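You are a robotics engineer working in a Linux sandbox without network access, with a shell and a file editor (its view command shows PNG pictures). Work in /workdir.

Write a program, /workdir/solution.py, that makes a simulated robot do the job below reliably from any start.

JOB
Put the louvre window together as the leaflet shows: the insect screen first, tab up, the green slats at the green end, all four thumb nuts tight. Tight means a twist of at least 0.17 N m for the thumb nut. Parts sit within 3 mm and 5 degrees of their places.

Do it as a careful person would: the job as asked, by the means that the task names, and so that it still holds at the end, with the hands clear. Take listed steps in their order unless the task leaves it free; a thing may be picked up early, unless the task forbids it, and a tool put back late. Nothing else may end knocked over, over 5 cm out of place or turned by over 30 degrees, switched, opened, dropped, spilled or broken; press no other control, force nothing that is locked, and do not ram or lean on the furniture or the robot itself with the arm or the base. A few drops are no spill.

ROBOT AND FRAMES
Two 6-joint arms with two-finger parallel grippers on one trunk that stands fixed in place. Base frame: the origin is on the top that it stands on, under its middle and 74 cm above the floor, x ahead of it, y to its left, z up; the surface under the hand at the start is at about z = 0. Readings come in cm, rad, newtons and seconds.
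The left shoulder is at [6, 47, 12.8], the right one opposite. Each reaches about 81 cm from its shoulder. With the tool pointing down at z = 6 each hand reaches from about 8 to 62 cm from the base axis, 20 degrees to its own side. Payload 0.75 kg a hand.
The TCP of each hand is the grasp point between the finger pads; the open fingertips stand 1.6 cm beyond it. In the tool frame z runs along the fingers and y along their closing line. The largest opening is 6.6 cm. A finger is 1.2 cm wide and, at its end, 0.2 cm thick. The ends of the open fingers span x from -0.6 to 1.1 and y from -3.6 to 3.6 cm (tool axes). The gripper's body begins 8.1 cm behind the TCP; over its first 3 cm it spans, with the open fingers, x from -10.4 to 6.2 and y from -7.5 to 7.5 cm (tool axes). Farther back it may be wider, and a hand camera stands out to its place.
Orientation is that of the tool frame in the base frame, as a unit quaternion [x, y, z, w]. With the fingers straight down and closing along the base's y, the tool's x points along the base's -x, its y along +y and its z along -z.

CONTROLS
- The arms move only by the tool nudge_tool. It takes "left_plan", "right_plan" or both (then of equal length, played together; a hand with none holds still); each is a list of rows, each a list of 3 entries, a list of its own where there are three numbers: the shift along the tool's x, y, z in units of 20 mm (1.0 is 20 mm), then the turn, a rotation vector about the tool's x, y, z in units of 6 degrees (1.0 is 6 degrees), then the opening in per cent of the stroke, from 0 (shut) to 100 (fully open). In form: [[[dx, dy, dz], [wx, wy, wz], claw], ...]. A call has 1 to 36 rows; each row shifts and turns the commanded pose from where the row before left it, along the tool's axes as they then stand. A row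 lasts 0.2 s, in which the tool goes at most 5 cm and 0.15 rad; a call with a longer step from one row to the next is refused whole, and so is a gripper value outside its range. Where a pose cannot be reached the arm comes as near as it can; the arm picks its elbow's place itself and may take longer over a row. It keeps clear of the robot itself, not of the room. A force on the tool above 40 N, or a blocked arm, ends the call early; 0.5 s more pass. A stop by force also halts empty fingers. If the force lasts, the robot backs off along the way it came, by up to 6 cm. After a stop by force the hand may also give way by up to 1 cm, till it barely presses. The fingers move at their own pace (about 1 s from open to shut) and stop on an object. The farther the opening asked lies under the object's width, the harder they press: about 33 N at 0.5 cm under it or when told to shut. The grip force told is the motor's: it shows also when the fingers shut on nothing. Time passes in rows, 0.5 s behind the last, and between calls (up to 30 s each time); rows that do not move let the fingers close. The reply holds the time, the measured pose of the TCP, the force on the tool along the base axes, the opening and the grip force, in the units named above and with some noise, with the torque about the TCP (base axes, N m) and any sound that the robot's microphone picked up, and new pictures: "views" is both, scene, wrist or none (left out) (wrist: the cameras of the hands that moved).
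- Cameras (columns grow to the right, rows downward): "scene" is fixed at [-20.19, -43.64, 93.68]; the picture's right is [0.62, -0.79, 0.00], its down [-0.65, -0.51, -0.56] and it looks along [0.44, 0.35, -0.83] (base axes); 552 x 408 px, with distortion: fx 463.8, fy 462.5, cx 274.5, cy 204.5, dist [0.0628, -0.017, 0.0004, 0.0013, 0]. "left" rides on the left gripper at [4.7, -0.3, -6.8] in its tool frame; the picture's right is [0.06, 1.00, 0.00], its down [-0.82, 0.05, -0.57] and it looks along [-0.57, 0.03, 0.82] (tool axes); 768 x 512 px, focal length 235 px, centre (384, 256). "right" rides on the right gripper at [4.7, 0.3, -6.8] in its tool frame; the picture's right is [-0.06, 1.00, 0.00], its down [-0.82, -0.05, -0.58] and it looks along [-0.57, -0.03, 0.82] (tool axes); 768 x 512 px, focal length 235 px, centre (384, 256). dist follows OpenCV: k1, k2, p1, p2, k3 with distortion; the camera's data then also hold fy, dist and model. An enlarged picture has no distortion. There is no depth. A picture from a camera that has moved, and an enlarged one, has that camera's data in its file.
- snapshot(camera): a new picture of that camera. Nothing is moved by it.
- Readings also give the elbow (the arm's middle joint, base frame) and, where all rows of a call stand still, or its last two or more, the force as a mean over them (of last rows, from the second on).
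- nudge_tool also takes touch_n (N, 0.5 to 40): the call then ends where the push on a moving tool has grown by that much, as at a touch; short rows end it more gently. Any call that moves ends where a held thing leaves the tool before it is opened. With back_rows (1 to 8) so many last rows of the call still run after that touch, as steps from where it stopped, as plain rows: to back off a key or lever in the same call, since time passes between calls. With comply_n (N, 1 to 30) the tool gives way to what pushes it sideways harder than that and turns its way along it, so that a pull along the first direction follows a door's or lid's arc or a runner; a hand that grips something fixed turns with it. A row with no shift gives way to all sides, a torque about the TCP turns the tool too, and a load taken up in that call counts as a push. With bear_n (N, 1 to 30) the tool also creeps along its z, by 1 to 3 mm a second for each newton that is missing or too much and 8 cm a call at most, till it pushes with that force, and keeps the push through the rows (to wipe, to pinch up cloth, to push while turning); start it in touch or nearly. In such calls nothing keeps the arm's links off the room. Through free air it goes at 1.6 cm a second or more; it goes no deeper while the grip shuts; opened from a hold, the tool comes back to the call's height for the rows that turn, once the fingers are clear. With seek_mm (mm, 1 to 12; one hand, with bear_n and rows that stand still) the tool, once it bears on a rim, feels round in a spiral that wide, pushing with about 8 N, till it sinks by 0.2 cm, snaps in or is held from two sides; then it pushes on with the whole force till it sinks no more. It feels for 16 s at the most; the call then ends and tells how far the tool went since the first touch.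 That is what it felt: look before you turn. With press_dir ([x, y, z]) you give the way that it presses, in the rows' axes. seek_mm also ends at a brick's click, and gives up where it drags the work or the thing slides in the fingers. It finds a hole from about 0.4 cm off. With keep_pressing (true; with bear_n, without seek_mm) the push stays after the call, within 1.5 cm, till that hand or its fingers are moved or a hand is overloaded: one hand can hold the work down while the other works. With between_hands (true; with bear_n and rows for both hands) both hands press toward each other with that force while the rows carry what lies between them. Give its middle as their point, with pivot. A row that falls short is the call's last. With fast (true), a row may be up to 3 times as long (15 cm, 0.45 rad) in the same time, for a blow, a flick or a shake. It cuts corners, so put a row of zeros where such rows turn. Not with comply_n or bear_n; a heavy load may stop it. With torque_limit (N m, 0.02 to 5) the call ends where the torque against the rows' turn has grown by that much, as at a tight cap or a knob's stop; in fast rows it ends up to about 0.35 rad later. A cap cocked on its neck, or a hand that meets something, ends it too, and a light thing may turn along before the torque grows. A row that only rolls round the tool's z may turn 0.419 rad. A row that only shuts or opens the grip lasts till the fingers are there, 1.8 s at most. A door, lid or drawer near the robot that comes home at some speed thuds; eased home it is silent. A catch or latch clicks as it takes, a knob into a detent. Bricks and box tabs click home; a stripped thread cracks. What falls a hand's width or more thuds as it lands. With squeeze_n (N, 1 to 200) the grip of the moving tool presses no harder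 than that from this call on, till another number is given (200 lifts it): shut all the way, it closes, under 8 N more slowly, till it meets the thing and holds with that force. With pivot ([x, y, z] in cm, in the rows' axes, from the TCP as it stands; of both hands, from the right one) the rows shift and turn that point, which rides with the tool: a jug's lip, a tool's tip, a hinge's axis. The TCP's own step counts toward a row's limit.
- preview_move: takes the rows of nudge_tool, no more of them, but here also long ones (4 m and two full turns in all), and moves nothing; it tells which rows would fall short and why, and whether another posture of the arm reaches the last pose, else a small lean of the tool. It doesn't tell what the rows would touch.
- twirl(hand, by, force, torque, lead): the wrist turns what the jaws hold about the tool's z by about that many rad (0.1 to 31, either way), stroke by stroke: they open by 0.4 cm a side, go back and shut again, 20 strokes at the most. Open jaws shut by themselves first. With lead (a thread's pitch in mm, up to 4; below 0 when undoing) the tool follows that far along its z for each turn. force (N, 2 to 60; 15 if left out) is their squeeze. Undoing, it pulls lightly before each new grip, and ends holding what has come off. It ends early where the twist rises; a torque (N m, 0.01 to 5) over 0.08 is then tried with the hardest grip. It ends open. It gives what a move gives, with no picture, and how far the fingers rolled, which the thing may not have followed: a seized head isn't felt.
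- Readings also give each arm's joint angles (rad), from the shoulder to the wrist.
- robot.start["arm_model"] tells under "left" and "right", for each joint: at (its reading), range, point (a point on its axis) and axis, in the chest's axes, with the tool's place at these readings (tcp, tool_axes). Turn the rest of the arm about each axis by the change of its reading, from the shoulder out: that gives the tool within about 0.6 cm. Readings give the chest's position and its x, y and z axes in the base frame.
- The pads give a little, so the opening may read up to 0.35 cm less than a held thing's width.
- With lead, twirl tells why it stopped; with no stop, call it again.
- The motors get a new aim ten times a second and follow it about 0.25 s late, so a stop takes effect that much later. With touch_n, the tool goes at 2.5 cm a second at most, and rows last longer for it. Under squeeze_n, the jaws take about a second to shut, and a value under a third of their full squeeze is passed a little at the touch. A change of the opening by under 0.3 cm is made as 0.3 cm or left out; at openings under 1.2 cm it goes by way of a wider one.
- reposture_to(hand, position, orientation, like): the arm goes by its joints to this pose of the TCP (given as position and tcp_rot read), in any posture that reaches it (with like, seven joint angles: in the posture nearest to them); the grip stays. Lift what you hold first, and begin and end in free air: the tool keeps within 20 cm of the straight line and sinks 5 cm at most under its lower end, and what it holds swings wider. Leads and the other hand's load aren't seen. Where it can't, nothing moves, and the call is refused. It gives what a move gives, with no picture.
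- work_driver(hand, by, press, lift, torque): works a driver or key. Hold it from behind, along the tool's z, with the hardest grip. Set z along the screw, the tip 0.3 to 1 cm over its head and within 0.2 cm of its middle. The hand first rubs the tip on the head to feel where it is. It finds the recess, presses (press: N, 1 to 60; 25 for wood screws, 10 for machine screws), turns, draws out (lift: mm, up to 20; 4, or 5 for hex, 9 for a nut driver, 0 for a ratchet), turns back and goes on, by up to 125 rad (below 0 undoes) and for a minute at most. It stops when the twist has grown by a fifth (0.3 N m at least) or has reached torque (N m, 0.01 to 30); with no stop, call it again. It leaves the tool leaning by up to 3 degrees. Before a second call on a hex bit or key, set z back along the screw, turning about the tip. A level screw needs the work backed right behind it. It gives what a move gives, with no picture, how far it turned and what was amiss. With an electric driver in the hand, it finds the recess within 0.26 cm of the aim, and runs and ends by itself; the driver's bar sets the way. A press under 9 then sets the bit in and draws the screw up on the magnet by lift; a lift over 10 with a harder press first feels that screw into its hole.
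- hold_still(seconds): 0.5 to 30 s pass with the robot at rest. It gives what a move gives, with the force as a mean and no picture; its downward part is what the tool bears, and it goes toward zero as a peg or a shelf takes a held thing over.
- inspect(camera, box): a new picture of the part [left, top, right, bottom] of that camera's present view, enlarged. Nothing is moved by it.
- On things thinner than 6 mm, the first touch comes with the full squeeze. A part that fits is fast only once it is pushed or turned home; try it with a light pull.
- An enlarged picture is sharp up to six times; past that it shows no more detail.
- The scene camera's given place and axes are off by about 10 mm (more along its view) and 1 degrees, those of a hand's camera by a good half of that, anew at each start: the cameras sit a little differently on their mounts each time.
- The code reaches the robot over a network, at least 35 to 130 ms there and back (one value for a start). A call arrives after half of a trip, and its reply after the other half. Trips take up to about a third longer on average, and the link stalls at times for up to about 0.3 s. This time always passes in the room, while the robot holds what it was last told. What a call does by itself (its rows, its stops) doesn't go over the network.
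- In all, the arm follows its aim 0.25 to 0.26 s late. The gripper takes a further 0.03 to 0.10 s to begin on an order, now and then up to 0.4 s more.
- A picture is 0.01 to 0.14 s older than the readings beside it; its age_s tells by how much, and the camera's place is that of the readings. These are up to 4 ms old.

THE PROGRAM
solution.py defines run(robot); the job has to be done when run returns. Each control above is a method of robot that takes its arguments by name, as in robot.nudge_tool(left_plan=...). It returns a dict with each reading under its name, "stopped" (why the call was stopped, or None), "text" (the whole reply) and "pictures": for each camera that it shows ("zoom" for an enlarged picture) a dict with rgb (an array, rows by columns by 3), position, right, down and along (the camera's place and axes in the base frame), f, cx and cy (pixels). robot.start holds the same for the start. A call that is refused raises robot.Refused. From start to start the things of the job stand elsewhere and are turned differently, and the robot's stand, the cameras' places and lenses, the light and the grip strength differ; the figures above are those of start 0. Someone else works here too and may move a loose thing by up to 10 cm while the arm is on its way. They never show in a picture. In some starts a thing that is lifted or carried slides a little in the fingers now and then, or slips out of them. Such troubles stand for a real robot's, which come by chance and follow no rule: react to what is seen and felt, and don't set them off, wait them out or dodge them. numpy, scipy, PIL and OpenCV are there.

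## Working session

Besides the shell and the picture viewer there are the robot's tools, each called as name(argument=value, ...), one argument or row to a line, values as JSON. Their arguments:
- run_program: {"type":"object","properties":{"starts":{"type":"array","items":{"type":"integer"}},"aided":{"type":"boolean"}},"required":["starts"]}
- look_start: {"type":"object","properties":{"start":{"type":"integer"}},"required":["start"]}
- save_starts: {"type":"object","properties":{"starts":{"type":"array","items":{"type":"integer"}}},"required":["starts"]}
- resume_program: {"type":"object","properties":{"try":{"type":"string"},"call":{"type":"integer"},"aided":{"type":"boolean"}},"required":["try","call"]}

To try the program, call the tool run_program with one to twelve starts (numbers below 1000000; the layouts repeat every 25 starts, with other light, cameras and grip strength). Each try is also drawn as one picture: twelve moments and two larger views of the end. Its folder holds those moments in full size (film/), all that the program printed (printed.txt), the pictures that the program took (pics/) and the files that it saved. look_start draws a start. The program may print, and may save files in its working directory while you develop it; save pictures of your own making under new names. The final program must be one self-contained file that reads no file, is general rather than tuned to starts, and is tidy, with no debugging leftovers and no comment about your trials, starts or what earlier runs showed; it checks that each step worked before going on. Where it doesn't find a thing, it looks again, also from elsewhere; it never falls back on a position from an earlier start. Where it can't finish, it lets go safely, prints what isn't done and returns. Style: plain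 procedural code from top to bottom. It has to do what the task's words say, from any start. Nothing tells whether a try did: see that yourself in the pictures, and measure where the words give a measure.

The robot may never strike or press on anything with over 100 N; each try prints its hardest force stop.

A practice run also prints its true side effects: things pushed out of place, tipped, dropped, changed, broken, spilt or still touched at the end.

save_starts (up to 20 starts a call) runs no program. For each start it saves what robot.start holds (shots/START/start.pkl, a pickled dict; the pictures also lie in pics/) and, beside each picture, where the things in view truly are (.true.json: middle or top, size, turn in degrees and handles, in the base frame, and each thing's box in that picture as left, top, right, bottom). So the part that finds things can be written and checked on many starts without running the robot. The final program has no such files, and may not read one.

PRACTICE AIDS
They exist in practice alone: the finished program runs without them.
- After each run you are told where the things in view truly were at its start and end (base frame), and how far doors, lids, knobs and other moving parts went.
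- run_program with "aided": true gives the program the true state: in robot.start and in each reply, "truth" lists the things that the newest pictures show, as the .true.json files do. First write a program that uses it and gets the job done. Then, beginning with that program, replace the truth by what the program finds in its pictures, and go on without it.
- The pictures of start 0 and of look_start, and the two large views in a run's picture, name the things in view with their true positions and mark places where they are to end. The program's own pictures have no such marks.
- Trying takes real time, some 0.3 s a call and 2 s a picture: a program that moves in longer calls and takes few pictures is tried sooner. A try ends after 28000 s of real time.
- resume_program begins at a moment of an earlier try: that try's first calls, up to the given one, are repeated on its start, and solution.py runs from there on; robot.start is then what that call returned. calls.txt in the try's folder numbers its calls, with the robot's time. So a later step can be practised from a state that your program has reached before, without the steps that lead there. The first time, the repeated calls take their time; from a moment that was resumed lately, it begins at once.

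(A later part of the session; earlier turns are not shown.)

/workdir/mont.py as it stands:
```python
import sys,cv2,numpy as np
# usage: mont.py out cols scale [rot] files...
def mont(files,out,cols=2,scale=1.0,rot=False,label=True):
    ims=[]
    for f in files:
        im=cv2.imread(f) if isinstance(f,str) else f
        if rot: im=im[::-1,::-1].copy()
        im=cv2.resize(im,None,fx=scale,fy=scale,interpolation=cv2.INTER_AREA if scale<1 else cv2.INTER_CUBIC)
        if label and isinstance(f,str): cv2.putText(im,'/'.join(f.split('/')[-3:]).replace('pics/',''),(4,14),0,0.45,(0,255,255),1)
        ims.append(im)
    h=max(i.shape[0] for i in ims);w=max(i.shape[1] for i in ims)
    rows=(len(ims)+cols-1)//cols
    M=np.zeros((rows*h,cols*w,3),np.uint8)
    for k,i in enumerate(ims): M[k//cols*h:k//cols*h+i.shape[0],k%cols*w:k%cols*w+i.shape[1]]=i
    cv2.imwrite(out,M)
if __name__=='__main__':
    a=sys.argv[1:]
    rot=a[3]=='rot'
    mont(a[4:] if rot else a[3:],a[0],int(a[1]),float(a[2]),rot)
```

```bash
cd /workdir && cat src/f_handling.py src/h_run.py devkit.py build.py
```

```text
# ---------------------------------------------------------------- finding and handling parts

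LEAST_SHARE = {"frame": 0.52, "screen": 0.55, "rack": 0.55, "slat": 0.55, "strip": 0.7, "nut": 0.55}


def mounted(frame, T=None):
    """The parts that are in the frame, placed by it."""
    return [dict(part, T=(frame["T"] if T is None else T) @ part["place"]) for part in frame["parts"]]


def build_in(frame, part):
    """Makes a part one with the frame: its edges take the place of those that it covers."""
    frame["parts"].append(part)
    if part["kind"] in ("slat", "strip"):
        rows, own, (low, high) = frame["shape"]["edges"], part["shape"]["edges"].copy(), part["shape"]["boxes"][0]
        local = apply(inv(part["place"]), rows[:, :3])
        own[:, :15] = (own[:, :15].reshape(-1, 3) @ part["place"][:3, :3].T).reshape(-1, 15)
        own[:, :3] += part["place"][:3, 3]
        clear = ((local < low - 0.12) | (local > high + 0.12)).any(1)
        frame["shape"] = dict(frame["shape"], edges=np.vstack([rows[clear], own[::2]]))


def sightings(view, thing, others, radius):
    """All level things of this kind round its last place, nearest first: (pose, pose as this hand meets it, match)."""
    yaws = [0.0] if thing["kind"] == "nut" else yaw_of(thing["T"]) + np.arange(-90, 90, 4) * DEG
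    slack = 2 if thing["kind"] in ("frame", "screen") else 1
    guesses = [thing["T"]] + (search(view, thing, thing["T"][:2, 3], radius, yaws, 5, slack) if radius else [])
    reach = int(np.clip(1.3 * view["f"] / gap(view["T"], thing["T"])[0], 10, 28))
    fits = [best_fit(view, thing, [guess], others, reach=reach) for guess in guesses]
    size, found = np.abs(thing["shape"]["edges"][:, :2]).max(0), []
    dev_log("spot", thing["kind"], [(result[0], result[1], T[:2, 3], yaw_of(T) / DEG) for result, T, _ in sorted(fits, key=lambda item: -merit(item[0]))[:3]]) #DEV
    for (share, count), T, camera in sorted(fits, key=lambda item: -merit(item[0])):
        apart = all((np.abs(inv(other) @ T)[:2, 3] > 1.8 * size).any() for other, _, _ in found)
        if share > LEAST_SHARE[thing["kind"]] and count > 20 and apart and ("parts" in thing or not inside(T[:3, 3] + EZ * 0.3, others)):
            found.append((T, view["T"] @ inv(camera) @ T, share))
    dev_draw([view], [dict(thing, T=seen) for _, seen, _ in found], others) #DEV
    return sorted(found, key=lambda item: gap(item[0], thing["T"])[0])


def inside(point, things):
    """Whether a point lies within the outer bounds of one of these things."""
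    corners = [thing["shape"]["boxes"].reshape(-1, 3) for thing in things]
    return any((np.abs(apply(inv(thing["T"]), point) - (box.max(0) + box.min(0)) / 2) < np.ptp(box, axis=0) / 2).all()
               for thing, box in zip(things, corners))


def spot(view, thing, others=(), radius=13):
    """Places a thing by this view: where it was, or else anywhere within the radius."""
    others = [*others, *(mounted(thing) if "parts" in thing else [])]
    found = sightings(view, thing, others, 0)
    if radius and not (found and found[0][2] > LEAST_SHARE[thing["kind"]] + 0.12):
        found = sightings(view, thing, others, radius)
    if found:
        thing["T"], thing["seen"], _ = found[0]
    return bool(found)


def watch(arm, target, yaw, dip, distance):
    """Takes an empty hand to where its camera has the target in full view."""
    arm["opening"] = 100.0
    travel(arm, in_reach(arm, viewpoint(target, yaw, dip, distance)), 18)


def find(arm, thing, yaw, others=()):
    """Looks for a thing from above where it is expected, and then from other places round about."""
    centre = thing["T"][:3, 3]
    for shift, swing in (((0, 0, 0), 0), ((0, 0, 0), 40), ((-6, 8, 0), 0), ((-6, -8, 0), 25), ((7, 0, 0), 0)):
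        watch(arm, centre + shift, yaw + arm["side"] * swing * DEG, 68 * DEG, 30)
        view = look(arm)[0]
        if spot(view, thing, others, 22):
            return view
    raise RuntimeError(f"the {thing['kind']} was not found")


def stray(A, B, points):
    """How far these points lie apart in the two poses, at most, along each axis of the second."""
    return np.abs(apply(inv(B) @ A, points) - points).max(0)


def settle(arm, goal, onward, points, tolerance, tries):
    """Brings the tool to rest with these points of it near their goal. As the joints stick, each try backs every
    joint off a little and lets it come in the way that it will go on."""
    q, behind = joints_for(arm, goal), joints_for(arm, shifted(goal, -onward))
    if q is None or behind is None:
        raise RuntimeError(f"the {arm['name']} hand cannot reach {goal[:3, 3].round(1)}")
    behind = behind + 0.008 * np.sign(behind - q)
    approach = [true_pose(arm, q + (behind - q) * share) for share in (1, 0.65, 0.35, 0.15, 0.05, 0)]
    for k in range(tries):
        if follow(arm, straight(arm["tool"], approach[0]) + approach, rest=2)["stopped"]:
            break
        dev_log("  settle", stray(arm["tool"], goal, points), (arm["q"] - q) * 1000) #DEV
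        if (stray(arm["tool"], goal, points) < np.array(tolerance) * (1 + 0.1 * k)).all():
            break
    relax(arm)


def take(arm, thing, grasp, opening, thickness, others=(), radius=13):
    """Grips a level thing at a pose given in its own axes, checking on the way that it still lies there.
    Gives its pose in the tool's axes."""
    tips = np.array([(0, side * opening / 2, TIPS) for side in (1, -1)])
    for _ in range(6):
        before, arm["opening"] = thing["T"], opening / STROKE * 100
        travel(arm, shifted(thing["T"] @ grasp, EZ * 5))
        if not spot(look(arm)[0], thing, others, radius):
            find(arm, thing, yaw_of(thing["T"] @ grasp) + np.pi, others)
            continue
        if gap(before, thing["T"])[0] > 1.5:
            continue
        settle(arm, thing["seen"] @ grasp, -EZ, tips, (0.1, 0.15, 0.12), 4)
        before = thing["T"]
        if spot(look(arm)[0], thing, others, 0) and gap(before, thing["T"])[0] < 0.4:
            set_grip(arm, 0)
            dev_log("gripped", thing["kind"], arm["width"], (inv(thing["seen"] @ grasp) @ arm["tool"])[:3, 3]) #DEV
            if thickness - 0.35 < arm["width"] < thickness + 0.15:
                grip = inv(arm["tool"]) @ thing["seen"]
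                return shifted(grip, EY * (inv(grasp) - grip)[1, 3])
            set_grip(arm, opening)
        move(arm, shifted(arm["tool"], EZ * 5))
    raise RuntimeError(f"the {thing['kind']} could not be gripped")


def lift(arm, part, grip):
    arm["held"], arm["grip"], arm["taken from"] = part, grip, arm["tool"]
    move(arm, shifted(arm["tool"], EZ * 2.5), step=0.6, free=False)


def relate(frame, part, arm, watcher):
    """Looks from both hands how the part lies in the frame, and how in the fingers if it is held."""
    views, about, best = look(arm, watcher), arm["tool"] if arm["held"] else part["T"], None
    for slip, swing in ((1, 0), (3, 0), (2, 10), (2, -10)):
        local, eyes = dict(frame, T=frame["seen"]), [dict(view) for view in views]
        trial = dict(part, T=about @ pose(R=turn(EY * swing * DEG)) @ inv(about) @ part["T"])
        for reach, play, loose in ((10 + 5 * slip, 1.0, slip), (5, 0.5, 0.5)):
            freedoms = [freedom([local], local["T"], np.array([0.3, 0.3, 0.15]) * play, np.array([0.4, 0.4, 1]) * DEG * play),
                        freedom([trial], about, np.array([0.3, 0.1, 0.3]) * loose, np.array([1, 3, 1]) * DEG * loose),
                        freedom(eyes[1:], eyes[1]["tool"], 0.3 * play, 0.6 * DEG * play)]
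            results = fit(eyes, [local, trial], freedoms, mounted(frame, local["T"]), reach)
        rel = inv(local["T"]) @ trial["T"] #DEV
        if slip < 2: dev_draw(eyes, [local, trial], mounted(frame, local["T"])) #DEV
        dev_log("relate", part["kind"], results, "off place", (inv(part["place"]) @ rel)[:3, 3], rotvec((inv(part["place"]) @ rel)[:3, :3]) / DEG, "grip", (inv(arm["tool"]) @ trial["T"])[:3, 3], rotvec((inv(trial["T"]) @ part["T"])[:3, :3]) / DEG, "frame", local["T"][:3, 3], rotvec(local["T"][:3, :3]) / DEG) #DEV
        if results[0][0] > 0.42 and results[1][0] > (best[0] + 0.03 if best else LEAST_SHARE[part["kind"]]):
            best = (results[1][0], local["T"], trial["T"])
        if best and best[0] > LEAST_SHARE[part["kind"]] + 0.12:
            break
    if not best:
        raise RuntimeError(f"the {part['kind']} is not where it should be")
    _, frame["seen"], part["T"] = best
    if arm["held"]:
        arm["grip"] = inv(arm["tool"]) @ part["T"]
    return inv(frame["seen"]) @ part["T"]


def tool_for(arm, frame, place):
    """The tool pose that puts the held part at this place in the frame."""
    return frame["seen"] @ place @ inv(arm["grip"])


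def bring(arm, frame, place):
    """Carries the held part to hang at a place over the frame."""
    frame["seen"] = frame["T"]
    low = min(apply(arm["held"]["T"], arm["held"]["shape"]["edges"][:, :3])[:, 2]) - arm["tool"][2, 3]
    travel(arm, in_reach(arm, tool_for(arm, frame, place)), STUD_TOP + 2.5 - low)


def enter(arm, frame, watcher, flush, across, corners, aside=(0.3, -0.35, -0.25), bias=(0, 0, 0), guided=False):
    """Works the held part into an opening that it barely fits, from the place where it is flush with the rim:
    one end dips in, is drawn against its wall, and then the other end follows."""
    def stage(near, far, shift):
        tilt = np.cross(EZ, across) * (far - near) / np.ptp(corners @ across)
        return tool_for(arm, frame, flush @ pose(shift - EZ * (near + far) / 2, turn(tilt)))

    onward, part = -(frame["seen"] @ flush)[:3, 2], arm["held"]
    for change in (0, 0, 0.1, -0.1, 0.15, -0.15):
        first, second, third = np.outer(aside, across) + bias + change * np.cross(EZ, across)
        if guided:
            move(arm, stage(-0.6, -1.5, first), step=0.5, free=False)
        else:
            settle(arm, stage(-0.6, -1.8, first), onward, apply(arm["grip"], corners), (0.15, 0.15, 0.35), 4)
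        move(arm, stage(0.8, -0.5, first), stage(0.8, -0.5, second), stage(1.0, 1.0, third), step=0.5, free=False)
        depths = -apply(inv(flush) @ relate(frame, part, arm, watcher), corners)[:, 2]
        dev_log("entered", part["kind"], depths, DEV["reply"][arm["name"] + "_ft_force"]) #DEV
        if depths.min() > 0.4:
            return
        move(arm, shifted(arm["tool"], -1.8 * onward), step=0.5, free=False)
        relate(frame, part, arm, watcher)
    raise RuntimeError(f"the {part['kind']} does not go into the frame")


def let_go(arm, opening):
    relax(arm)
    arm["held"] = None
    set_grip(arm, opening)


def leave(arm, frame, watcher, corners, opening):
    """Takes the held part the rest of the way to its place, lets go and checks that it lies there."""
    part = arm["held"]
    for push in (0, 0.2, 0.4):
        move(arm, tool_for(arm, frame, part["place"] @ pose(-EZ * push)), step=0.7, free=False)
        let_go(arm, opening)
        move(arm, shifted(arm["tool"], 6 * (frame["seen"] @ part["place"])[:3, 2]), step=1)
        place = relate(frame, part, arm, watcher)
        dev_log("left", part["kind"], stray(place, part["place"], corners)) #DEV
        if stray(place, part["place"], corners).max() < 0.28:
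            part["place"] = flat(*place[:2, 3], yaw_of(place), FRAME_H) if part["kind"] == "strip" else part["place"]
            return build_in(frame, part)
        move(arm, part["T"] @ inv(arm["grip"]), step=1)
        set_grip(arm, 0)
        arm["held"], arm["grip"] = part, inv(arm["tool"]) @ part["T"]
    raise RuntimeError(f"the {part['kind']} does not go home")


def run(robot):
    left, right = arms = wake(robot)
    frame = {"kind": "frame", "shape": frame_shape(), "T": flat(31, -5, 0), "parts": []}
    cell = {"arms": arms, "frame": frame} #DEV
    try:
        calibrate(arms, frame)
        dev_save("cal", cell) #DEV
        rack = survey_rack(left, frame)
        cell["rack"] = rack #DEV
        park(left)
        fit_screen(left, right, frame)
        dev_save("screen", cell) #DEV
        turn_frame(right, frame, rack)
        park(right)
        for k in range(6):
            dev_save(f"slat{k}", cell) #DEV
            fit_slat(left, right, frame, rack, k)
        park(left)
        for side in (1, -1):
            dev_save(f"strip{side}", cell) #DEV
            fit_strip(left, right, frame, side)
        park(right)
        dev_save("strips", cell) #DEV
        nuts = survey_nuts(left, rack, [frame, *mounted(frame)], 4)
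        cell["nuts"] = nuts #DEV
        for stud in ((-STUD_X, STUD_Y), (STUD_X, -STUD_Y), (STUD_X, STUD_Y), (-STUD_X, -STUD_Y)):
            dev_save(f"nut{4 - len(nuts)}", cell) #DEV
            fit_nut(left, right, frame, rack, nuts, stud)
        park(left)
        print("The louvre window is together.")
    except (RuntimeError, robot.Refused) as trouble:
        print("Not finished:", trouble)
        dev_log("FAILED", trouble) #DEV
    dev_summary() #DEV
import pickle,time,os,json,sys
np.set_printoptions(precision=2,suppress=True,linewidth=250)
DEV=dict(n=0,time=0,calls=0,truth=None,pics=0)
def _fmt(x):
    if isinstance(x,(float,np.floating)): return f'{x:.2f}'
    if isinstance(x,np.ndarray): return '['+' '.join(_fmt(v) for v in x)+']'
    if isinstance(x,(list,tuple)): return '('+' '.join(_fmt(v) for v in x)+')'
    return str(x)
def dev_log(*a):
    with open('log.txt','a') as f: f.write(f"{DEV['calls']:4d} {DEV['time']:6.1f} "+' '.join(_fmt(x) for x in a)+'\n')
def dev_reply(arm,reply):
    DEV['time']=reply.get('time',0);DEV['calls']+=1;DEV['reply']=reply
    if reply.get('truth'): DEV['truth']=reply['truth']
    with open('replies.txt','a') as f: f.write(f"--- {DEV['calls']} {arm['name']} "+' | '.join(l for l in reply['text'].split('\n') if not l.startswith((arm['other']['name']+'_',arm['other']['name']+' joints','chest')))+'\n')
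def dev_draw(views,sought,others=(),tag=''):
    os.makedirs('o',exist_ok=True);ims=[]
    for view in views:
        im=(255*(view['image'].clip(0,255)/255)**0.75).astype(np.uint8)[:,:,::-1].copy()
        im[view['mask']]=im[view['mask']]//4*3+np.array([30,0,0],np.uint8)
        for t in sought:
            P,px,n,m=visible_edges(view,t,list(sought)+list(others))
            if not len(P): continue
            o,s=edge_candidates(view,px,n,m,3);mt=(s*np.exp(-.5*(o/0.8)**2)).max(1)
            for p,k in zip(px,mt): cv2.circle(im,tuple((p*16).astype(int)),12,(0,255,0) if k>.4 else (0,0,255),-1,cv2.LINE_AA,4)
        ims.append(im[::-1,::-1])
    DEV['n']+=1
    name=f"o/{DEV['calls']:04d}_{DEV['n']%10}{tag}"
    cv2.imwrite(name+'.jpg',np.hstack(ims),[1,92])
    slim=lambda ts:[{k:v for k,v in t.items() if k in('kind','T','place','mix')} for t in ts]
    pickle.dump(([dict(v,image=cv2.imencode('.png',v['image'].round().clip(0,255).astype(np.uint8))[1],mask=np.packbits(v['mask']),size=v['mask'].shape) for v in views],slim(sought),slim(others),DEV['truth']),open(name+'.pkl','wb'))
def dev_save(name,cell):
    arms=cell['arms'];robot=arms[0]['robot']
    for a in arms: a['robot']=None
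    pickle.dump((cell,DEV['calls']),open(f'state_{name}.pkl','wb'))
    for a in arms: a['robot']=robot
    dev_log('SAVED',name)
def dev_load(path,robot):
    cell,DEV['calls']=pickle.load(open(path,'rb'))
    for a in cell['arms']: a['robot']=robot
    return cell
def dev_truth(*names):
    for t in DEV['truth'] or []:
        if any(n in t['name'] for n in names): dev_log('   TRUE',t['name'],t['centre'],t['yaw'],t['tilt'],t['foot_top_z'])

def dev_summary():
    L=open('log.txt').read().split('\n')
    n=lambda w:sum(w in l for l in L)
    print('twists',[l.split()[4] for l in L if 'nut done' in l],'entered',n('entered'),'gripped',n('gripped'),'started',n('started'),'|',' ; '.join(l[:130] for l in L if ('STOP' in l and 'torque grew' not in l) or 'FAILED' in l or 'NOTE' in l))
import glob,sys,re
final=len(sys.argv)>1 and sys.argv[1]=='final'
parts=[open(f).read() for f in sorted(glob.glob('/workdir/src/[a-y]_*.py'))]
s=''.join(parts)
if final:
    s='\n'.join(l for l in s.split('\n') if '#DEV' not in l)
else:
    s+='\n\n'+open('/workdir/devkit.py').read()
    if len(sys.argv)>1: s+='\n\n'+open(sys.argv[1]).read()
open('/workdir/solution.py','w').write(s)
compile(s,'solution.py','exec')
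```

```bash
cd /workdir && cat src/g_steps.py
```

```text
# ---------------------------------------------------------------- the steps of the leaflet

def facing(T, yaw):
    """This pose or its half turn, whichever points more nearly this way."""
    return T if abs(wrap(yaw_of(T) - yaw)) <= np.pi / 2 else T @ flat(0, 0, np.pi)


def fit_screen(left, right, frame):
    screen = {"kind": "screen", "shape": screen_shape(), "T": flat(*frame["T"][:2, 3] - (0, 23), 0),
              "place": inv(frame["T"]) @ facing(frame["T"], 0) @ pose(EZ * LEDGE_H)}
    corners, heading = np.array([(x, y, 0) for x, y in oblong(SCREEN_L, SCREEN_W)]), yaw_of(screen["place"])
    find(right, screen, 90 * DEG, [frame])
    lift(right, screen, take(right, screen, upright(0, 0, TIPS + 0.85, 90 * DEG), 3.5, 2 * TAB_HALF[0], [frame]))
    bring(right, frame, flat(0, 0, heading, STUD_TOP + 1.5))
    watch(left, frame["T"][:3, 3] + EZ * 6, -70 * DEG, 42 * DEG, 35)
    relate(frame, screen, right, left)
    enter(right, frame, left, flat(0, 0, heading, FRAME_H), EY, corners)
    enter(right, frame, left, flat(0, 0, heading, RAIL_H), EX, corners, guided=True)
    leave(right, frame, left, corners, 3.0)
    park(left)


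def survey_rack(left, frame):
    """Finds the board with the slats; gives it with its slats in the order of fitting, the green ones first."""
    slats = [{"kind": "slat", "mix": ANY, "number": number} for number in range(6)]
    rack = {"kind": "rack", "shape": rack_shape(slats), "T": flat(*frame["T"][:2, 3] + (0, 24), -90 * DEG)}
    for yaw in (-45, -20, -65):
        view = find(left, rack, yaw * DEG, [frame])
        greens = np.array([greenness(view, rack["seen"] @ slot(slat["number"])) for slat in slats])
        order = np.argsort(-greens)
        dev_log("greens", greens) #DEV
        if np.isfinite(greens).all() and greens[order[1]] - greens[order[2]] > 0.12:
            rack["slats"] = [slats[k] for k in [*sorted(order[:2]), *sorted(order[2:])]]
            for k, slat in enumerate(rack["slats"]):
                mix = GREEN if k < 2 else BRIGHT
                slat.update(mix=mix, shape=slat_shape(mix), place=groove(k))
            return rack
    raise RuntimeError("the green slats cannot be told from the white ones")


def greenness(view, T):
    """How green the face of a slat at this pose looks."""
    points = apply(T, [(x, 0, SLAT[2] - 0.5) for x in np.linspace(-7.5, 7.5, 30)])
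    columns, rows = np.clip(project(view, points)[0], 0, np.array(view["mask"].shape[::-1]) - 1).astype(int).T
    colours = view["image"][rows, columns][~view["mask"][rows, columns]]
    return np.median((colours[:, 1] - colours[:, 0]) / (colours.mean(1) + 10)) if len(colours) > 4 else np.nan


def groove(k, out=0.0):
    """The pose in the frame of a slat in the k-th groove from the green end, drawn out by so much."""
    return pose(GROOVE_END - k * GROOVE_PITCH * EX - out * GROOVE_DOWN, np.column_stack([EY, -GROOVE_UP, -GROOVE_DOWN]))


def turn_frame(right, frame, rack):
    """Slides the frame round till its grooves slope away from the left arm, which can then reach into them."""
    edge = apply(rack["T"], [(x, y, 0) for x, y in oblong(*BOARD_HALF)])[:, 1].min()
    goal = flat(25, min(edge - FRAME_L - 1.8, -4), -90 * DEG)
    for _ in range(3):
        side = -np.sign(frame["T"][1, 1] + 0.3 * frame["T"][0, 1])
        grip = take(right, frame, upright(0, side * STUD_Y, FRAME_H - 0.4, np.pi), 5.5, FRAME_W - LINER_IN)
        stages = [right["tool"] @ grip, goal]
        if gap(*stages)[1] > 20 * DEG:
            stages[1:1] = [flat(25, edge - 22, yaw) for yaw in (yaw_of(frame["T"]), yaw_of(goal))]
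        follow(right, [T @ inv(grip) for A, B in zip(stages, stages[1:]) for T in straight(A, B, 1.0)], free=False)
        let_go(right, 5.5)
        move(right, shifted(right["tool"], EZ * 7))
        frame["T"] = goal
        find(right, frame, 90 * DEG)
        dev_log("turned", frame["T"][:2, 3], yaw_of(frame["T"]) / DEG, "goal", goal[:2, 3]) #DEV
        if gap(frame["T"], goal)[0] < 1.5 and gap(frame["T"], goal)[1] < 8 * DEG:
            return
    raise RuntimeError("the frame could not be turned")


def fit_slat(left, right, frame, rack, k):
    slat, ends = rack["slats"][k], np.array([(e * SLAT[0], 0, 0) for e in (1, -1)])
    rack["shape"] = rack_shape(rack["slats"][k:])
    grasp = slot(slat["number"]) @ upright(-2.3, 0, SLAT[2] - 0.2, 0)
    lift(left, slat, take(left, rack, grasp, 2.4, 2 * SLAT[1], [frame, *mounted(frame)]) @ slot(slat["number"]))
    bring(left, frame, groove(k, 9))
    watch(right, apply(frame["T"], groove(k, 8.6)[:3, 3] + EZ * 2), 110 * DEG, 50 * DEG, 24)
    relate(frame, slat, left, right)
    mouth = (FRAME_H - GROOVE_END[2]) / np.sin(GROOVE_SLOPE)
    enter(left, frame, right, groove(k, mouth), EX, ends, bias=(0, 0.12, 0))
    leave(left, frame, right, ends + EZ * SLAT[2], 1.5)


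def fit_strip(left, right, frame, side):
    strip = {"kind": "strip", "shape": strip_shape(), "T": flat(36, frame["T"][1, 3] - 36, 0, STRIP_REST),
             "place": flat(0, side * STUD_Y, np.pi, FRAME_H)}
    holes, flush = np.array([(e * STUD_X, 0, 0) for e in (1, -1)]), flat(0, side * STUD_Y, np.pi, STUD_TOP)
    find(right, strip, 45 * DEG, [frame, *mounted(frame)])
    strip["T"] = facing(strip["T"], 0)
    lift(right, strip, take(right, strip, upright(-2.2, 0, TIPS + 0.05, 0), 4.0, 2 * STRIP[1]))
    bring(right, frame, flush @ pose(EZ * 2))
    watch(left, apply(frame["T"], (-2, side * STUD_Y, STUD_TOP)), (-50 if side > 0 else -115) * DEG, 42 * DEG, 28)
    relate(frame, strip, right, left)
    enter(right, frame, left, flush, EX, holes, aside=(-0.1, 0.1, 0))
    leave(right, frame, left, holes, 4.0)
    park(left)


def survey_nuts(left, rack, others, wanted):
    """Looks round the board till so many nuts are seen on the table."""
    nuts, model = [], {"kind": "nut", "shape": nut_shape()}
    for x, y, yaw in ((3, 15, -10), (20, 8, -20), (-16, 8, -60), (-8, 17, -25), (13, 17, -10), (-22, -2, -80), (20, -3, -35)):
        centre = rack["T"][:3, 3] + (x, y, 0)
        centre[0] = max(centre[0], 8)
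        watch(left, centre, yaw * DEG, 72 * DEG, 32)
        for T, _, _ in sightings(look(left)[0], dict(model, T=pose(centre)), others, 20):
            if all(gap(T, nut["T"])[0] > 2 for nut in nuts):
                nuts.append(dict(model, T=T))
        if len(nuts) >= wanted:
            break
    return nuts


def nut_yaw(arm, nut, rack, nuts):
    """The way to turn the hand over a nut so that the fingers have the most room."""
    def room(yaw):
        fingers = apply(nut["T"] @ flat(0, 0, yaw), [(0, 2.3, 0), (0, -2.3, 0)])
        board = np.linalg.norm(np.maximum(np.abs(apply(inv(rack["T"]), fingers)[:, :2]) - BOARD_HALF, 0), axis=1).min()
        near = [np.linalg.norm(fingers - other["T"][:3, 3], axis=1).min() - NUT_R for other in nuts if other is not nut]
        return min(board, *near, 2.5) - 0.3 * abs(yaw - bearing)

    bearing = np.arctan2(*(nut["T"][:3, 3] - arm["shoulder"])[1::-1])
    return max(bearing + np.arange(-75, 76, 15) * DEG, key=room)


def take_nut(arm, nut, yaw, others, radius=13):
    lift(arm, nut, take(arm, nut, upright(0, 0, TIPS + 0.35, yaw), 4.0, 2 * NUT_R, others, radius))


def nut_place(arm, frame, stud, z):
    """The pose in the frame of the held nut over a point, with the hand's camera looking along the frame."""
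    turned = flat(0, 0, 0 if arm["side"] > 0 else np.pi) @ upright(0, 0, 0, 0) @ arm["grip"]
    return flat(*stud, yaw_of(turned), z)


def pass_nut(left, right, frame, nut):
    """The left hand sets its nut down on a cover strip, where the right hand takes it."""
    nut["place"] = nut_place(left, frame, (-4, -STUD_Y), FRAME_H + STRIP[2])
    bring(left, frame, nut["place"] @ pose(EZ * 3))
    watch_nut(right, frame, nut)
    relate(frame, nut, left, right)
    settle(left, tool_for(left, frame, nut["place"] @ pose(EZ * 0.4)), -EZ, np.zeros((1, 3)), (0.2, 0.2, 0.3), 3)
    move(left, tool_for(left, frame, nut["place"] @ pose(-EZ * 0.15)), step=0.3, free=False)
    let_go(left, 4.0)
    move(left, shifted(left["tool"], EZ * 4), step=1)
    park(left)
    nut["T"] = flat(*(frame["T"] @ nut["place"])[:2, 3], 0, FRAME_H + STRIP[2])
    take_nut(right, nut, 90 * DEG, [frame, *mounted(frame)], 3)


def watch_nut(watcher, frame, nut):
    target = apply(frame["T"], nut["place"][:3, 3])
    watch(watcher, target, np.arctan2(target[1] - 48 * watcher["side"], target[0] - 27), 28 * DEG, 27)


def start_nut(arm, frame, watcher, flush):
    """Presses the held nut lightly onto the pointed tip of its stud."""
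    nut = arm["held"]
    for change in ((0, 0), (0, 0), (0.1, 0), (-0.1, 0), (0, 0.1), (0, -0.1)):
        aim = flush @ pose((*change, 0))
        settle(arm, tool_for(arm, frame, aim @ pose(EZ * 0.4)), -EZ, arm["grip"][None, :3, 3], (0.07, 0.07, 0.3), 6)
        move(arm, tool_for(arm, frame, aim @ pose(-EZ * 0.4)), step=0.3, free=False)
        offset = (inv(flush) @ relate(frame, nut, arm, watcher))[:3, 3]
        dev_log("started", offset, DEV["reply"][arm["name"] + "_ft_force"]) #DEV
        if np.hypot(*offset[:2]) < 0.22 and offset[2] < -0.09:
            return
        move(arm, shifted(arm["tool"], EZ * 1.5), step=0.5, free=False)
        relate(frame, nut, arm, watcher)
    raise RuntimeError("a nut does not go onto its stud")


def regrip_nut(arm, base, angle):
    """Opens, rolls back to this angle and grips the nut again, whose base is at that height. An odd number of
    quarter turns between two grips keeps the hand centred on it."""
    centre = np.append(arm["tool"][:2, 3], base + TIPS + 0.4)
    let_go(arm, 4.8)
    roll(arm, angle)
    if np.abs(arm["tool"][:3, 3] - centre).max() > 0.25:
        settle(arm, pose(centre, arm["tool"][:3, :3]), -0.5 * EZ, np.zeros((1, 3)), (0.15, 0.15, 0.2), 4)
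    set_grip(arm, 0)
    return arm["width"] > 2 * NUT_R - 0.25


def tighten(arm, frame):
    """Screws the nut down stroke by stroke; gives the twist that it takes in the end."""
    sense, torque = np.sign(arm["axis"][5] @ arm["home"][:3, 2]), arm["name"] + "_torque"
    seat, base = frame["seen"][2, 3] + FRAME_H + STRIP[2], frame["seen"][2, 3] + STUD_TOP - 0.2
    arm["held"] = None
    for stroke in range(14):
        start = arm["q"][5]
        reply = roll(arm, 2.3 * sense, 0.2, torque_limit=0.14)
        base = max(base - abs(arm["q"][5] - start) * PITCH, seat)
        dev_log("stroke", arm["tool"][:3, 3], arm["q"][5], arm["width"], reply[arm["name"] + "_ft_force"], reply[torque]) #DEV
        if reply["stopped"] or reply[torque][2] > TIGHT:
            break
        if not regrip_nut(arm, base, -2.3 * sense):
            return 0.0
        if stroke < 1:
            move(arm, shifted(arm["tool"], -EZ * 0.15), free=False)
    twists = []
    for _ in range(4):
        for _ in range(2):
            twists.append(roll(arm, arm["aim"][5] + 0.2 * sense, 0.1)[torque][2])
            dev_log("twist", twists, arm["tool"][:3, 3], arm["q"][5], arm["width"]) #DEV
            if twists[-1] > 2 * TIGHT:
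                return twists[-1]
        if not regrip_nut(arm, base, arm["q"][5] - np.copysign(np.pi / 2, arm["q"][5])):
            break
    return max(twists)


def fit_nut(left, right, frame, rack, nuts, stud):
    others = [frame, *mounted(frame)]
    nut = nuts[0]
    take_nut(left, nut, nut_yaw(left, nut, rack, nuts), others)
    nuts.pop(0)
    target = apply(frame["T"], (*stud, 0))
    arm, watcher = sorted((left, right), key=lambda hand: np.linalg.norm(target - hand["shoulder"]))
    if arm is right:
        pass_nut(left, right, frame, nut)
    nut["place"], flush = [nut_place(arm, frame, stud, z) for z in (FRAME_H + STRIP[2], STUD_TOP)]
    bring(arm, frame, flush @ pose(EZ * 3))
    watch_nut(watcher, frame, nut)
    relate(frame, nut, arm, watcher)
    start_nut(arm, frame, watcher, flush)
    twist_reached = tighten(arm, frame)
    let_go(arm, 4.0)
    nut["T"] = flat(*arm["tool"][:2, 3], 0, frame["seen"][2, 3] + FRAME_H + STRIP[2])
    frame["seen"] = shifted(frame["seen"], (nut["T"] - frame["seen"] @ nut["place"])[:3, 3])
    move(arm, shifted(arm["tool"], EZ * 3), step=1)
    place = relate(frame, nut, arm, watcher)
    dev_log("nut done", twist_reached, (place - nut["place"])[:3, 3]) #DEV
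    if twist_reached < 1.3 * TIGHT or gap(place, nut["place"])[0] > 0.3:
        raise RuntimeError("a nut is not tight")
    build_in(frame, nut)
    frame["T"] = flat(*frame["seen"][:2, 3], yaw_of(frame["seen"]))
    park(right)
```

```bash
cd /workdir && ls runs | tail -24 | tr '\n' ' '; ls runs/033_start11; grep -n "left the tool" runs/*/replies.txt | cut -c1-420; tail -12 runs/033_start11/log.txt | cut -c1-200; cat ed.py rp.py; cat dv.py
```

```text
022_start0 023_start0 024_start0 025_start0 026_start0 027_start0 028_start0 029_start0 030_start0 031_start0 032_start1 032_start2 032_start3 032_start4 033_start10 033_start11 033_start12 033_start13 033_start14 033_start5 033_start6 033_start7 033_start8 033_start9 calls.txt
film
film.png
log.txt
o
pics
printed.txt
replies.txt
solution.py
state_cal.pkl
state_screen.pkl
state_slat0.pkl
state_slat1.pkl
state_slat2.pkl
state_slat3.pkl
state_slat4.pkl
state_slat5.pkl
state_strip-1.pkl
state_strip1.pkl
runs/030_start0/replies.txt:186:--- 489 left time: 924.8 | left_position: [33.87, 4.73, 10.02] | left_tcp_rot: [0.686, 0.726, -0.035, 0.047] | left_ft_force: [2.1, -2.2, 1.1] | left_torque: [0.11, 0.09, -0.02] | left_width: 0.0 | left_gripper_force: 23.8 | left_joint angles: [0.969, 0.487, 0.0, 1.307, 0.051, 1.243, -0.56] | left_elbow: [16.9, 31.1, 36.53] | left joints allow a turn about the tool's z of: [2.443, -3.4
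runs/033_start11/replies.txt:275:--- 275 right time: 549.9 | right_position: [32.5, -48.46, 5.37] | right_tcp_rot: [-0.082, 0.996, -0.031, -0.017] | right_ft_force: [-0.1, 0.6, -2.5] | right_torque: [0.02, -0.12, 0.01] | right_width: 0.0 | right_gripper_force: 21.9 | right_joint angles: [-0.007, -0.096, 0.0, 2.307, -0.08, 0.962, -0.124] | right_elbow: [9.1, -46.99, 43.19] | right joints allow a turn about the tool's 
runs/033_start14/replies.txt:64:--- 64 right time: 137.4 | right_position: [35.0, -25.21, 4.75] | right_tcp_rot: [0.734, -0.679, 0.006, 0.003] | right_ft_force: [0.6, -0.5, -3.7] | right_torque: [0.08, -0.05, -0.01] | right_width: 0.0 | right_gripper_force: 17.2 | right_joint angles: [0.651, 0.183, 0.0, 1.97, -0.016, 0.991, -0.991] | right_elbow: [15.0, -40.09, 41.19] | right joints allow a turn about the tool's z of
 267  537.5 spot strip ((0.08 172 [36.26 -40.12] 1.34))
 267  537.5 spot strip ((0.93 142 [35.20 -47.30] 9.18) (0.84 128 [31.61 -47.90] 9.17) (0.79 142 [36.74 -47.08] 9.14))
 270  542.5 spot strip ((0.96 130 [35.21 -47.48] 9.08))
 271  545.4   settle [0.06 0.00 0.03] [-2.35 -2.04 1.31 4.59 -3.73 -2.69]
 273  547.0 spot strip ((0.96 123 [35.30 -47.51] 9.12))
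 274  548.2 gripped strip 3.02 [0.04 -0.01 -0.16]
 274  548.2 STOP right stopped in row 6 (right hand): the held thing left the tool; the commanded pose is now the measured one
 280  564.5 relate strip ((0.72 613) (0.38 185)) off place [0.03 -0.35 2.52] [-0.88 -1.02 -0.18] grip [-2.36 -0.28 2.77] [0.82 1.42 0.01] frame [24.93 -3.89 -0.10] [0.05 0.22 -84.81]
 280  564.5 relate strip ((0.72 608) (0.42 189)) off place [0.85 -0.35 2.51] [-0.99 -1.17 -0.20] grip [-3.19 -0.28 2.78] [0.94 1.59 0.04] frame [24.93 -3.89 -0.10] [0.07 0.23 -84.81]
 280  564.5 relate strip ((0.72 605) (0.41 188)) off place [0.70 -0.28 2.36] [-0.72 0.20 0.38] grip [-3.04 -0.22 2.94] [0.68 0.13 -0.52] frame [24.94 -3.90 -0.10] [0.01 0.16 -84.84]
 280  564.5 relate strip ((0.72 610) (0.38 185)) off place [-0.10 -0.35 2.51] [-0.85 -1.33 -0.26] grip [-2.23 -0.29 2.78] [0.79 1.74 0.09] frame [24.93 -3.89 -0.10] [0.06 0.22 -84.80]
 280  564.5 FAILED the strip is not where it should be
def sub(p,a,b):
    p='/workdir/src/'+p;s=open(p).read();assert s.count(a)>=1,(p,a);open(p,'w').write(s.replace(a,b))
def cut(p,a,b,new):
    p='/workdir/src/'+p;s=open(p).read();i=s.index(a);j=s.index(b,i) if b else len(s);open(p,'w').write(s[:i]+new+s[j:])
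import sys,re
run,a,b=sys.argv[1],int(sys.argv[2]),int(sys.argv[3])
for l in open(f'/workdir/runs/{run}/replies.txt'):
    m=re.match(r'--- (\d+) (\w+)',l)
    if not m or not a<=int(m[1])<=b: continue
    g=lambda k:(re.search(k+r': ([^|]*)',l) or [0,''])[1].strip()
    ex=[p.strip() for p in l.split('|') if not re.match(r'\s*(---.*time|left_|right_|left joints|right joints)',p)]
    print(m[1],m[2][0],g('time'),g('_position'),'F',g('_ft_force'),'T',g('_torque'),'w',g('_width'),g('angles'),' '.join(ex)[:200])
import pickle,glob,json,time,os
for _f in ['a_base','b_shapes','c_vision']: exec(open(f'/workdir/src/{_f}.py').read())
from mont import mont
np.set_printoptions(precision=2,suppress=True,linewidth=200)
def rpose(r,h): return pose(r[h+'_position'],Rotation.from_quat(r[h+'_tcp_rot']).as_matrix())
def mkview(pic):
    R=Rotation.from_matrix(np.array([pic['right'],pic['down'],pic['along']]).T).as_matrix()
    im=cv2.GaussianBlur(np.asarray(pic['rgb']).astype(np.float32),(0,0),0.6)
    return dict(T=pose(pic['position'],R),f=pic['f'],centre=np.array([pic['cx'],pic['cy']])-.5,image=im,mask=np.zeros(im.shape[:2],bool))
def draw(view,sought,others=(),scale=1.0,rot=True):
    im=(255*(view['image'].clip(0,255)/255)**0.7).astype(np.uint8)[:,:,::-1].copy()
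    im[view['mask']]=im[view['mask']]//2+np.array([40,0,0],np.uint8)
    im=cv2.resize(im,None,fx=scale,fy=scale,interpolation=cv2.INTER_CUBIC)
    for t in sought:
        P,px,n,m=visible_edges(view,t,list(sought)+list(others))
        if not len(P): continue
        o,s=edge_candidates(view,px,n,m,3);mt=(s*np.exp(-.5*(o/0.8)**2)).max(1)
        for p,k in zip(px,mt):
            cv2.circle(im,tuple((((p+.5)*scale-.5)*16).astype(int)),int(14),(0,255,0) if k>.4 else (0,0,255),-1,cv2.LINE_AA,4)
    return im[::-1,::-1].copy() if rot else im
def calib(s,h):
    tool=rpose(s,h);best=None
    th=dict(T=tool,shape=finger_shape(s[h+'_width']))
    for dz in (-1,0,1):
        v=mkview(s['pictures'][h]);T0=v['T'].copy();v['T']=v['T']@pose((0,0,dz))
        q=fit([v],[th],[freedom([v],v['T'],(.6,.6,.6),0)],reach=50)
        q=fit([v],[th],[freedom([v],v['T'],.2,.6*DEG)],reach=8)
        if best is None or q[0][0]>best[0]: best=(q[0][0],v)
    return inv(T0)@best[1]['T']
def truth(k):
    out={}
    for f in glob.glob(f'/workdir/shots/{k}/pics/*.true.json'):
        d=json.load(open(f)); d=d if isinstance(d,list) else d['things']
        for t in d: out[(t['name'],tuple(t['centre']))]=t
    return list(out.values())
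SH=dict(frame=frame_shape(),screen=screen_shape(),green=slat_shape(GREEN),white=slat_shape(BRIGHT),strip=strip_shape(),nut=nut_shape())
def true_things(ts):
    out=[]
    for t in ts:
        c=t['centre'];y=t['yaw']*DEG;n=t['name']
        if n=='louvre frame': out.append(dict(kind='frame',T=flat(c[0],c[1],y+np.pi/2)))
        if n=='insect screen': out.append(dict(kind='screen',T=flat(c[0],c[1],y+np.pi/2,t['foot_top_z'][0])))
        if n.endswith(' slat'): out.append(dict(kind=n.split()[0],T=flat(c[0],c[1],y,c[2]-2.8)))
        if n=='cover strip': out.append(dict(kind='strip',T=flat(c[0],c[1],y+np.pi/2,c[2]-.4)))
        if n=='thumb nut': out.append(dict(kind='nut',T=flat(c[0],c[1],y,t['foot_top_z'][0])))
        if n=='slat board': out.append(dict(kind='board',T=flat(c[0],c[1],y),shape=dict(edges=None,boxes=np.array([[(-9.7,-12.2,0),(9.7,12.2,1.8)]]))))
    for t in out:
        if 'shape' not in t: t['shape']=SH[t['kind']]
    return out

def load_o(path):
    views,sought,others,tr=pickle.load(open(path,'rb'))
    for v in views:
        v['image']=cv2.imdecode(v['image'],1).astype(np.float32);v['mask']=np.unpackbits(v['mask'])[:v['size'][0]*v['size'][1]].reshape(v['size']).astype(bool)
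    for t in sought+others:
        k=t['kind'];t['shape']=SH.get(k) or SH.get(t.get('colour'),None)
    return views,sought,others,tr
```

```bash
cd /workdir && python3 rp.py 030_start0 486 490; python3 rp.py 033_start11 273 277;  python3 rp.py 033_start14 62 66; tail -8 runs/033_start11/calls.txt | cut -c1-400; ls shots; cat shots/0/pics/000_scene.true.json | cut -c1-1500
```

```text
486 l 921.8 [33.07, 4.07, 10.06] F [-1.0, -3.5, 2.4] T [0.15, 0.07, -0.02] w 2.05 [0.983, 0.487, 0.0, 1.307, 0.068, 1.239, 0.021] 
487 l 922.6 [33.22, 4.25, 10.03] F [-2.3, 3.0, 0.5] T [0.07, 0.06, -0.15] w 1.87 [0.981, 0.487, 0.0, 1.307, 0.065, 1.243, -0.176] 
488 l 923.4 [33.45, 4.45, 10.01] F [-1.4, 4.1, -0.5] T [0.0, -0.02, 0.06] w 1.58 [0.976, 0.487, 0.0, 1.307, 0.058, 1.244, -0.368] 
489 l 924.8 [33.87, 4.73, 10.02] F [2.1, -2.2, 1.1] T [0.11, 0.09, -0.02] w 0.0 [0.969, 0.487, 0.0, 1.307, 0.051, 1.243, -0.56] stopped in row 2 (left hand): the held thing left the tool; the commanded pose is now the measured one
490 l 925.6 [33.86, 4.73, 10.01] F [0.2, -0.8, 0.2] T [-0.01, 0.0, 0.0] w 0.0 [0.969, 0.487, 0.0, 1.309, 0.051, 1.243, -0.56] 
273 r 547.0 [32.46, -48.37, 2.94] F [-2.4, 1.0, -0.8] T [-0.02, -0.13, 0.01] w 4.0 [-0.007, -0.04, 0.0, 2.346, -0.079, 0.866, -0.12] 
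274 r 548.2 [32.47, -48.41, 2.98] F [-2.0, -0.8, -0.2] T [-0.02, -0.03, -0.03] w 3.02 [-0.007, -0.038, 0.0, 2.344, -0.08, 0.866, -0.119] 
275 r 549.9 [32.5, -48.46, 5.37] F [-0.1, 0.6, -2.5] T [0.02, -0.12, 0.01] w 0.0 [-0.007, -0.096, 0.0, 2.307, -0.08, 0.962, -0.124] stopped in row 6 (right hand): the held thing left the tool; the commanded pose is now the measured one
276 r 556.7 [16.31, -7.65, 12.29] F [1.3, -0.1, 1.8] T [-0.08, 0.04, -0.01] w 0.0 [1.353, 0.227, 0.0, 1.63, -0.079, 1.319, -0.258] 
277 r 557.5 [16.32, -7.68, 12.27] F [0.6, -0.4, -0.5] T [-0.06, 0.04, -0.01] w 0.0 [1.353, 0.229, 0.0, 1.63, -0.08, 1.321, -0.258] 
62 r 133.9 [35.05, -25.16, 2.3] F [-0.9, -1.5, 0.0] T [0.11, -0.09, 0.01] w 3.5 [0.653, 0.23, 0.0, 1.998, -0.019, 0.915, -0.984] 
63 r 135.3 [35.03, -25.11, 2.32] F [-0.9, -0.2, -0.2] T [-0.05, 0.03, -0.01] w 0.51 [0.653, 0.23, 0.0, 1.998, -0.014, 0.915, -0.99] 
64 r 137.4 [35.0, -25.21, 4.75] F [0.6, -0.5, -3.7] T [0.08, -0.05, -0.01] w 0.0 [0.651, 0.183, 0.0, 1.97, -0.016, 0.991, -0.991] stopped in row 6 (right hand): the held thing left the tool; the commanded pose is now the measured one
65 r 142.2 [33.27, -2.99, 12.4] F [0.2, 0.9, 1.1] T [-0.07, 0.07, 0.02] w 0.0 [1.021, 0.606, 0.0, 1.023, -0.014, 1.52, -0.773] 
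66 r 143.0 [33.26, -3.09, 12.5] F [-0.5, -3.2, -1.8] T [0.06, -0.05, 0.02] w 0.0 [1.021, 0.606, 0.0, 1.019, -0.016, 1.529, -0.771] 
273 547.0 s nudge_tool
274 548.2 s nudge_tool
275 549.9 s nudge_tool
276 556.7 s nudge_tool
277 557.5 s reposture_to
278 562.9 s nudge_tool
279 563.7 s reposture_to
280 564.5 s nudge_tool
0
1
10
11
12
13
14
16
2
20
24
3
4
5
6
7
8
9
{"time_s": 0.0, "things": [{"name": "louvre frame", "centre": [33.8, -4.6, 4.4], "size": [22.0, 26.6, 8.8], "yaw": -90.0, "tilt": 0, "foot_top_z": [0.0, 8.8], "box": [226, 114, 358, 245]}, {"name": "insect screen", "centre": [32.8, -26.6, 1.0], "size": [15.7, 24.7, 1.9], "yaw": -87.0, "tilt": 0, "foot_top_z": [0.0, 1.9], "box": [312, 192, 388, 296]}, {"name": "white slat", "centre": [19.1, 20.6, 3.3], "size": [17.4, 0.3, 5.6], "yaw": -93.0, "tilt": 0, "foot_top_z": [0.5, 6.1], "box": [155, 138, 206, 186]}, {"name": "white slat", "centre": [27.5, 20.2, 3.3], "size": [17.4, 0.3, 5.6], "yaw": -93.0, "tilt": 0, "foot_top_z": [0.5, 6.1], "box": [180, 119, 231, 166]}, {"name": "white slat", "centre": [31.7, 20.0, 3.3], "size": [17.4, 0.3, 5.6], "yaw": -93.0, "tilt": 0, "foot_top_z": [0.5, 6.1], "box": [192, 111, 242, 156]}, {"name": "white slat", "centre": [40.1, 19.6, 3.3], "size": [17.4, 0.3, 5.6], "yaw": -93.0, "tilt": 0, "foot_top_z": [0.5, 6.1], "box": [215, 94, 264, 138]}, {"name": "green slat", "centre": [23.3, 20.4, 3.3], "size": [17.4, 0.3, 5.6], "yaw": -93.0, "tilt": 0, "foot_top_z": [0.5, 6.1], "box": [168, 128, 219, 175]}, {"name": "green slat", "centre": [35.9, 19.8, 3.3], "size": [17.4, 0.3, 5.6], "yaw": -93.0, "tilt": 0, "foot_top_z": [0.5, 6.1], "box": [204, 102, 253, 147]}, {"name": "cover strip", "centre": [33.5, -40.0, 1.6], "size": [3.1, 26.6, 0.8], "yaw": -96.0, "tilt": 0, "foot_top_z": [1.2, 2.0],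 "box": [382, 222, 467, 305]}, {"name": "cover strip", "centre":
```

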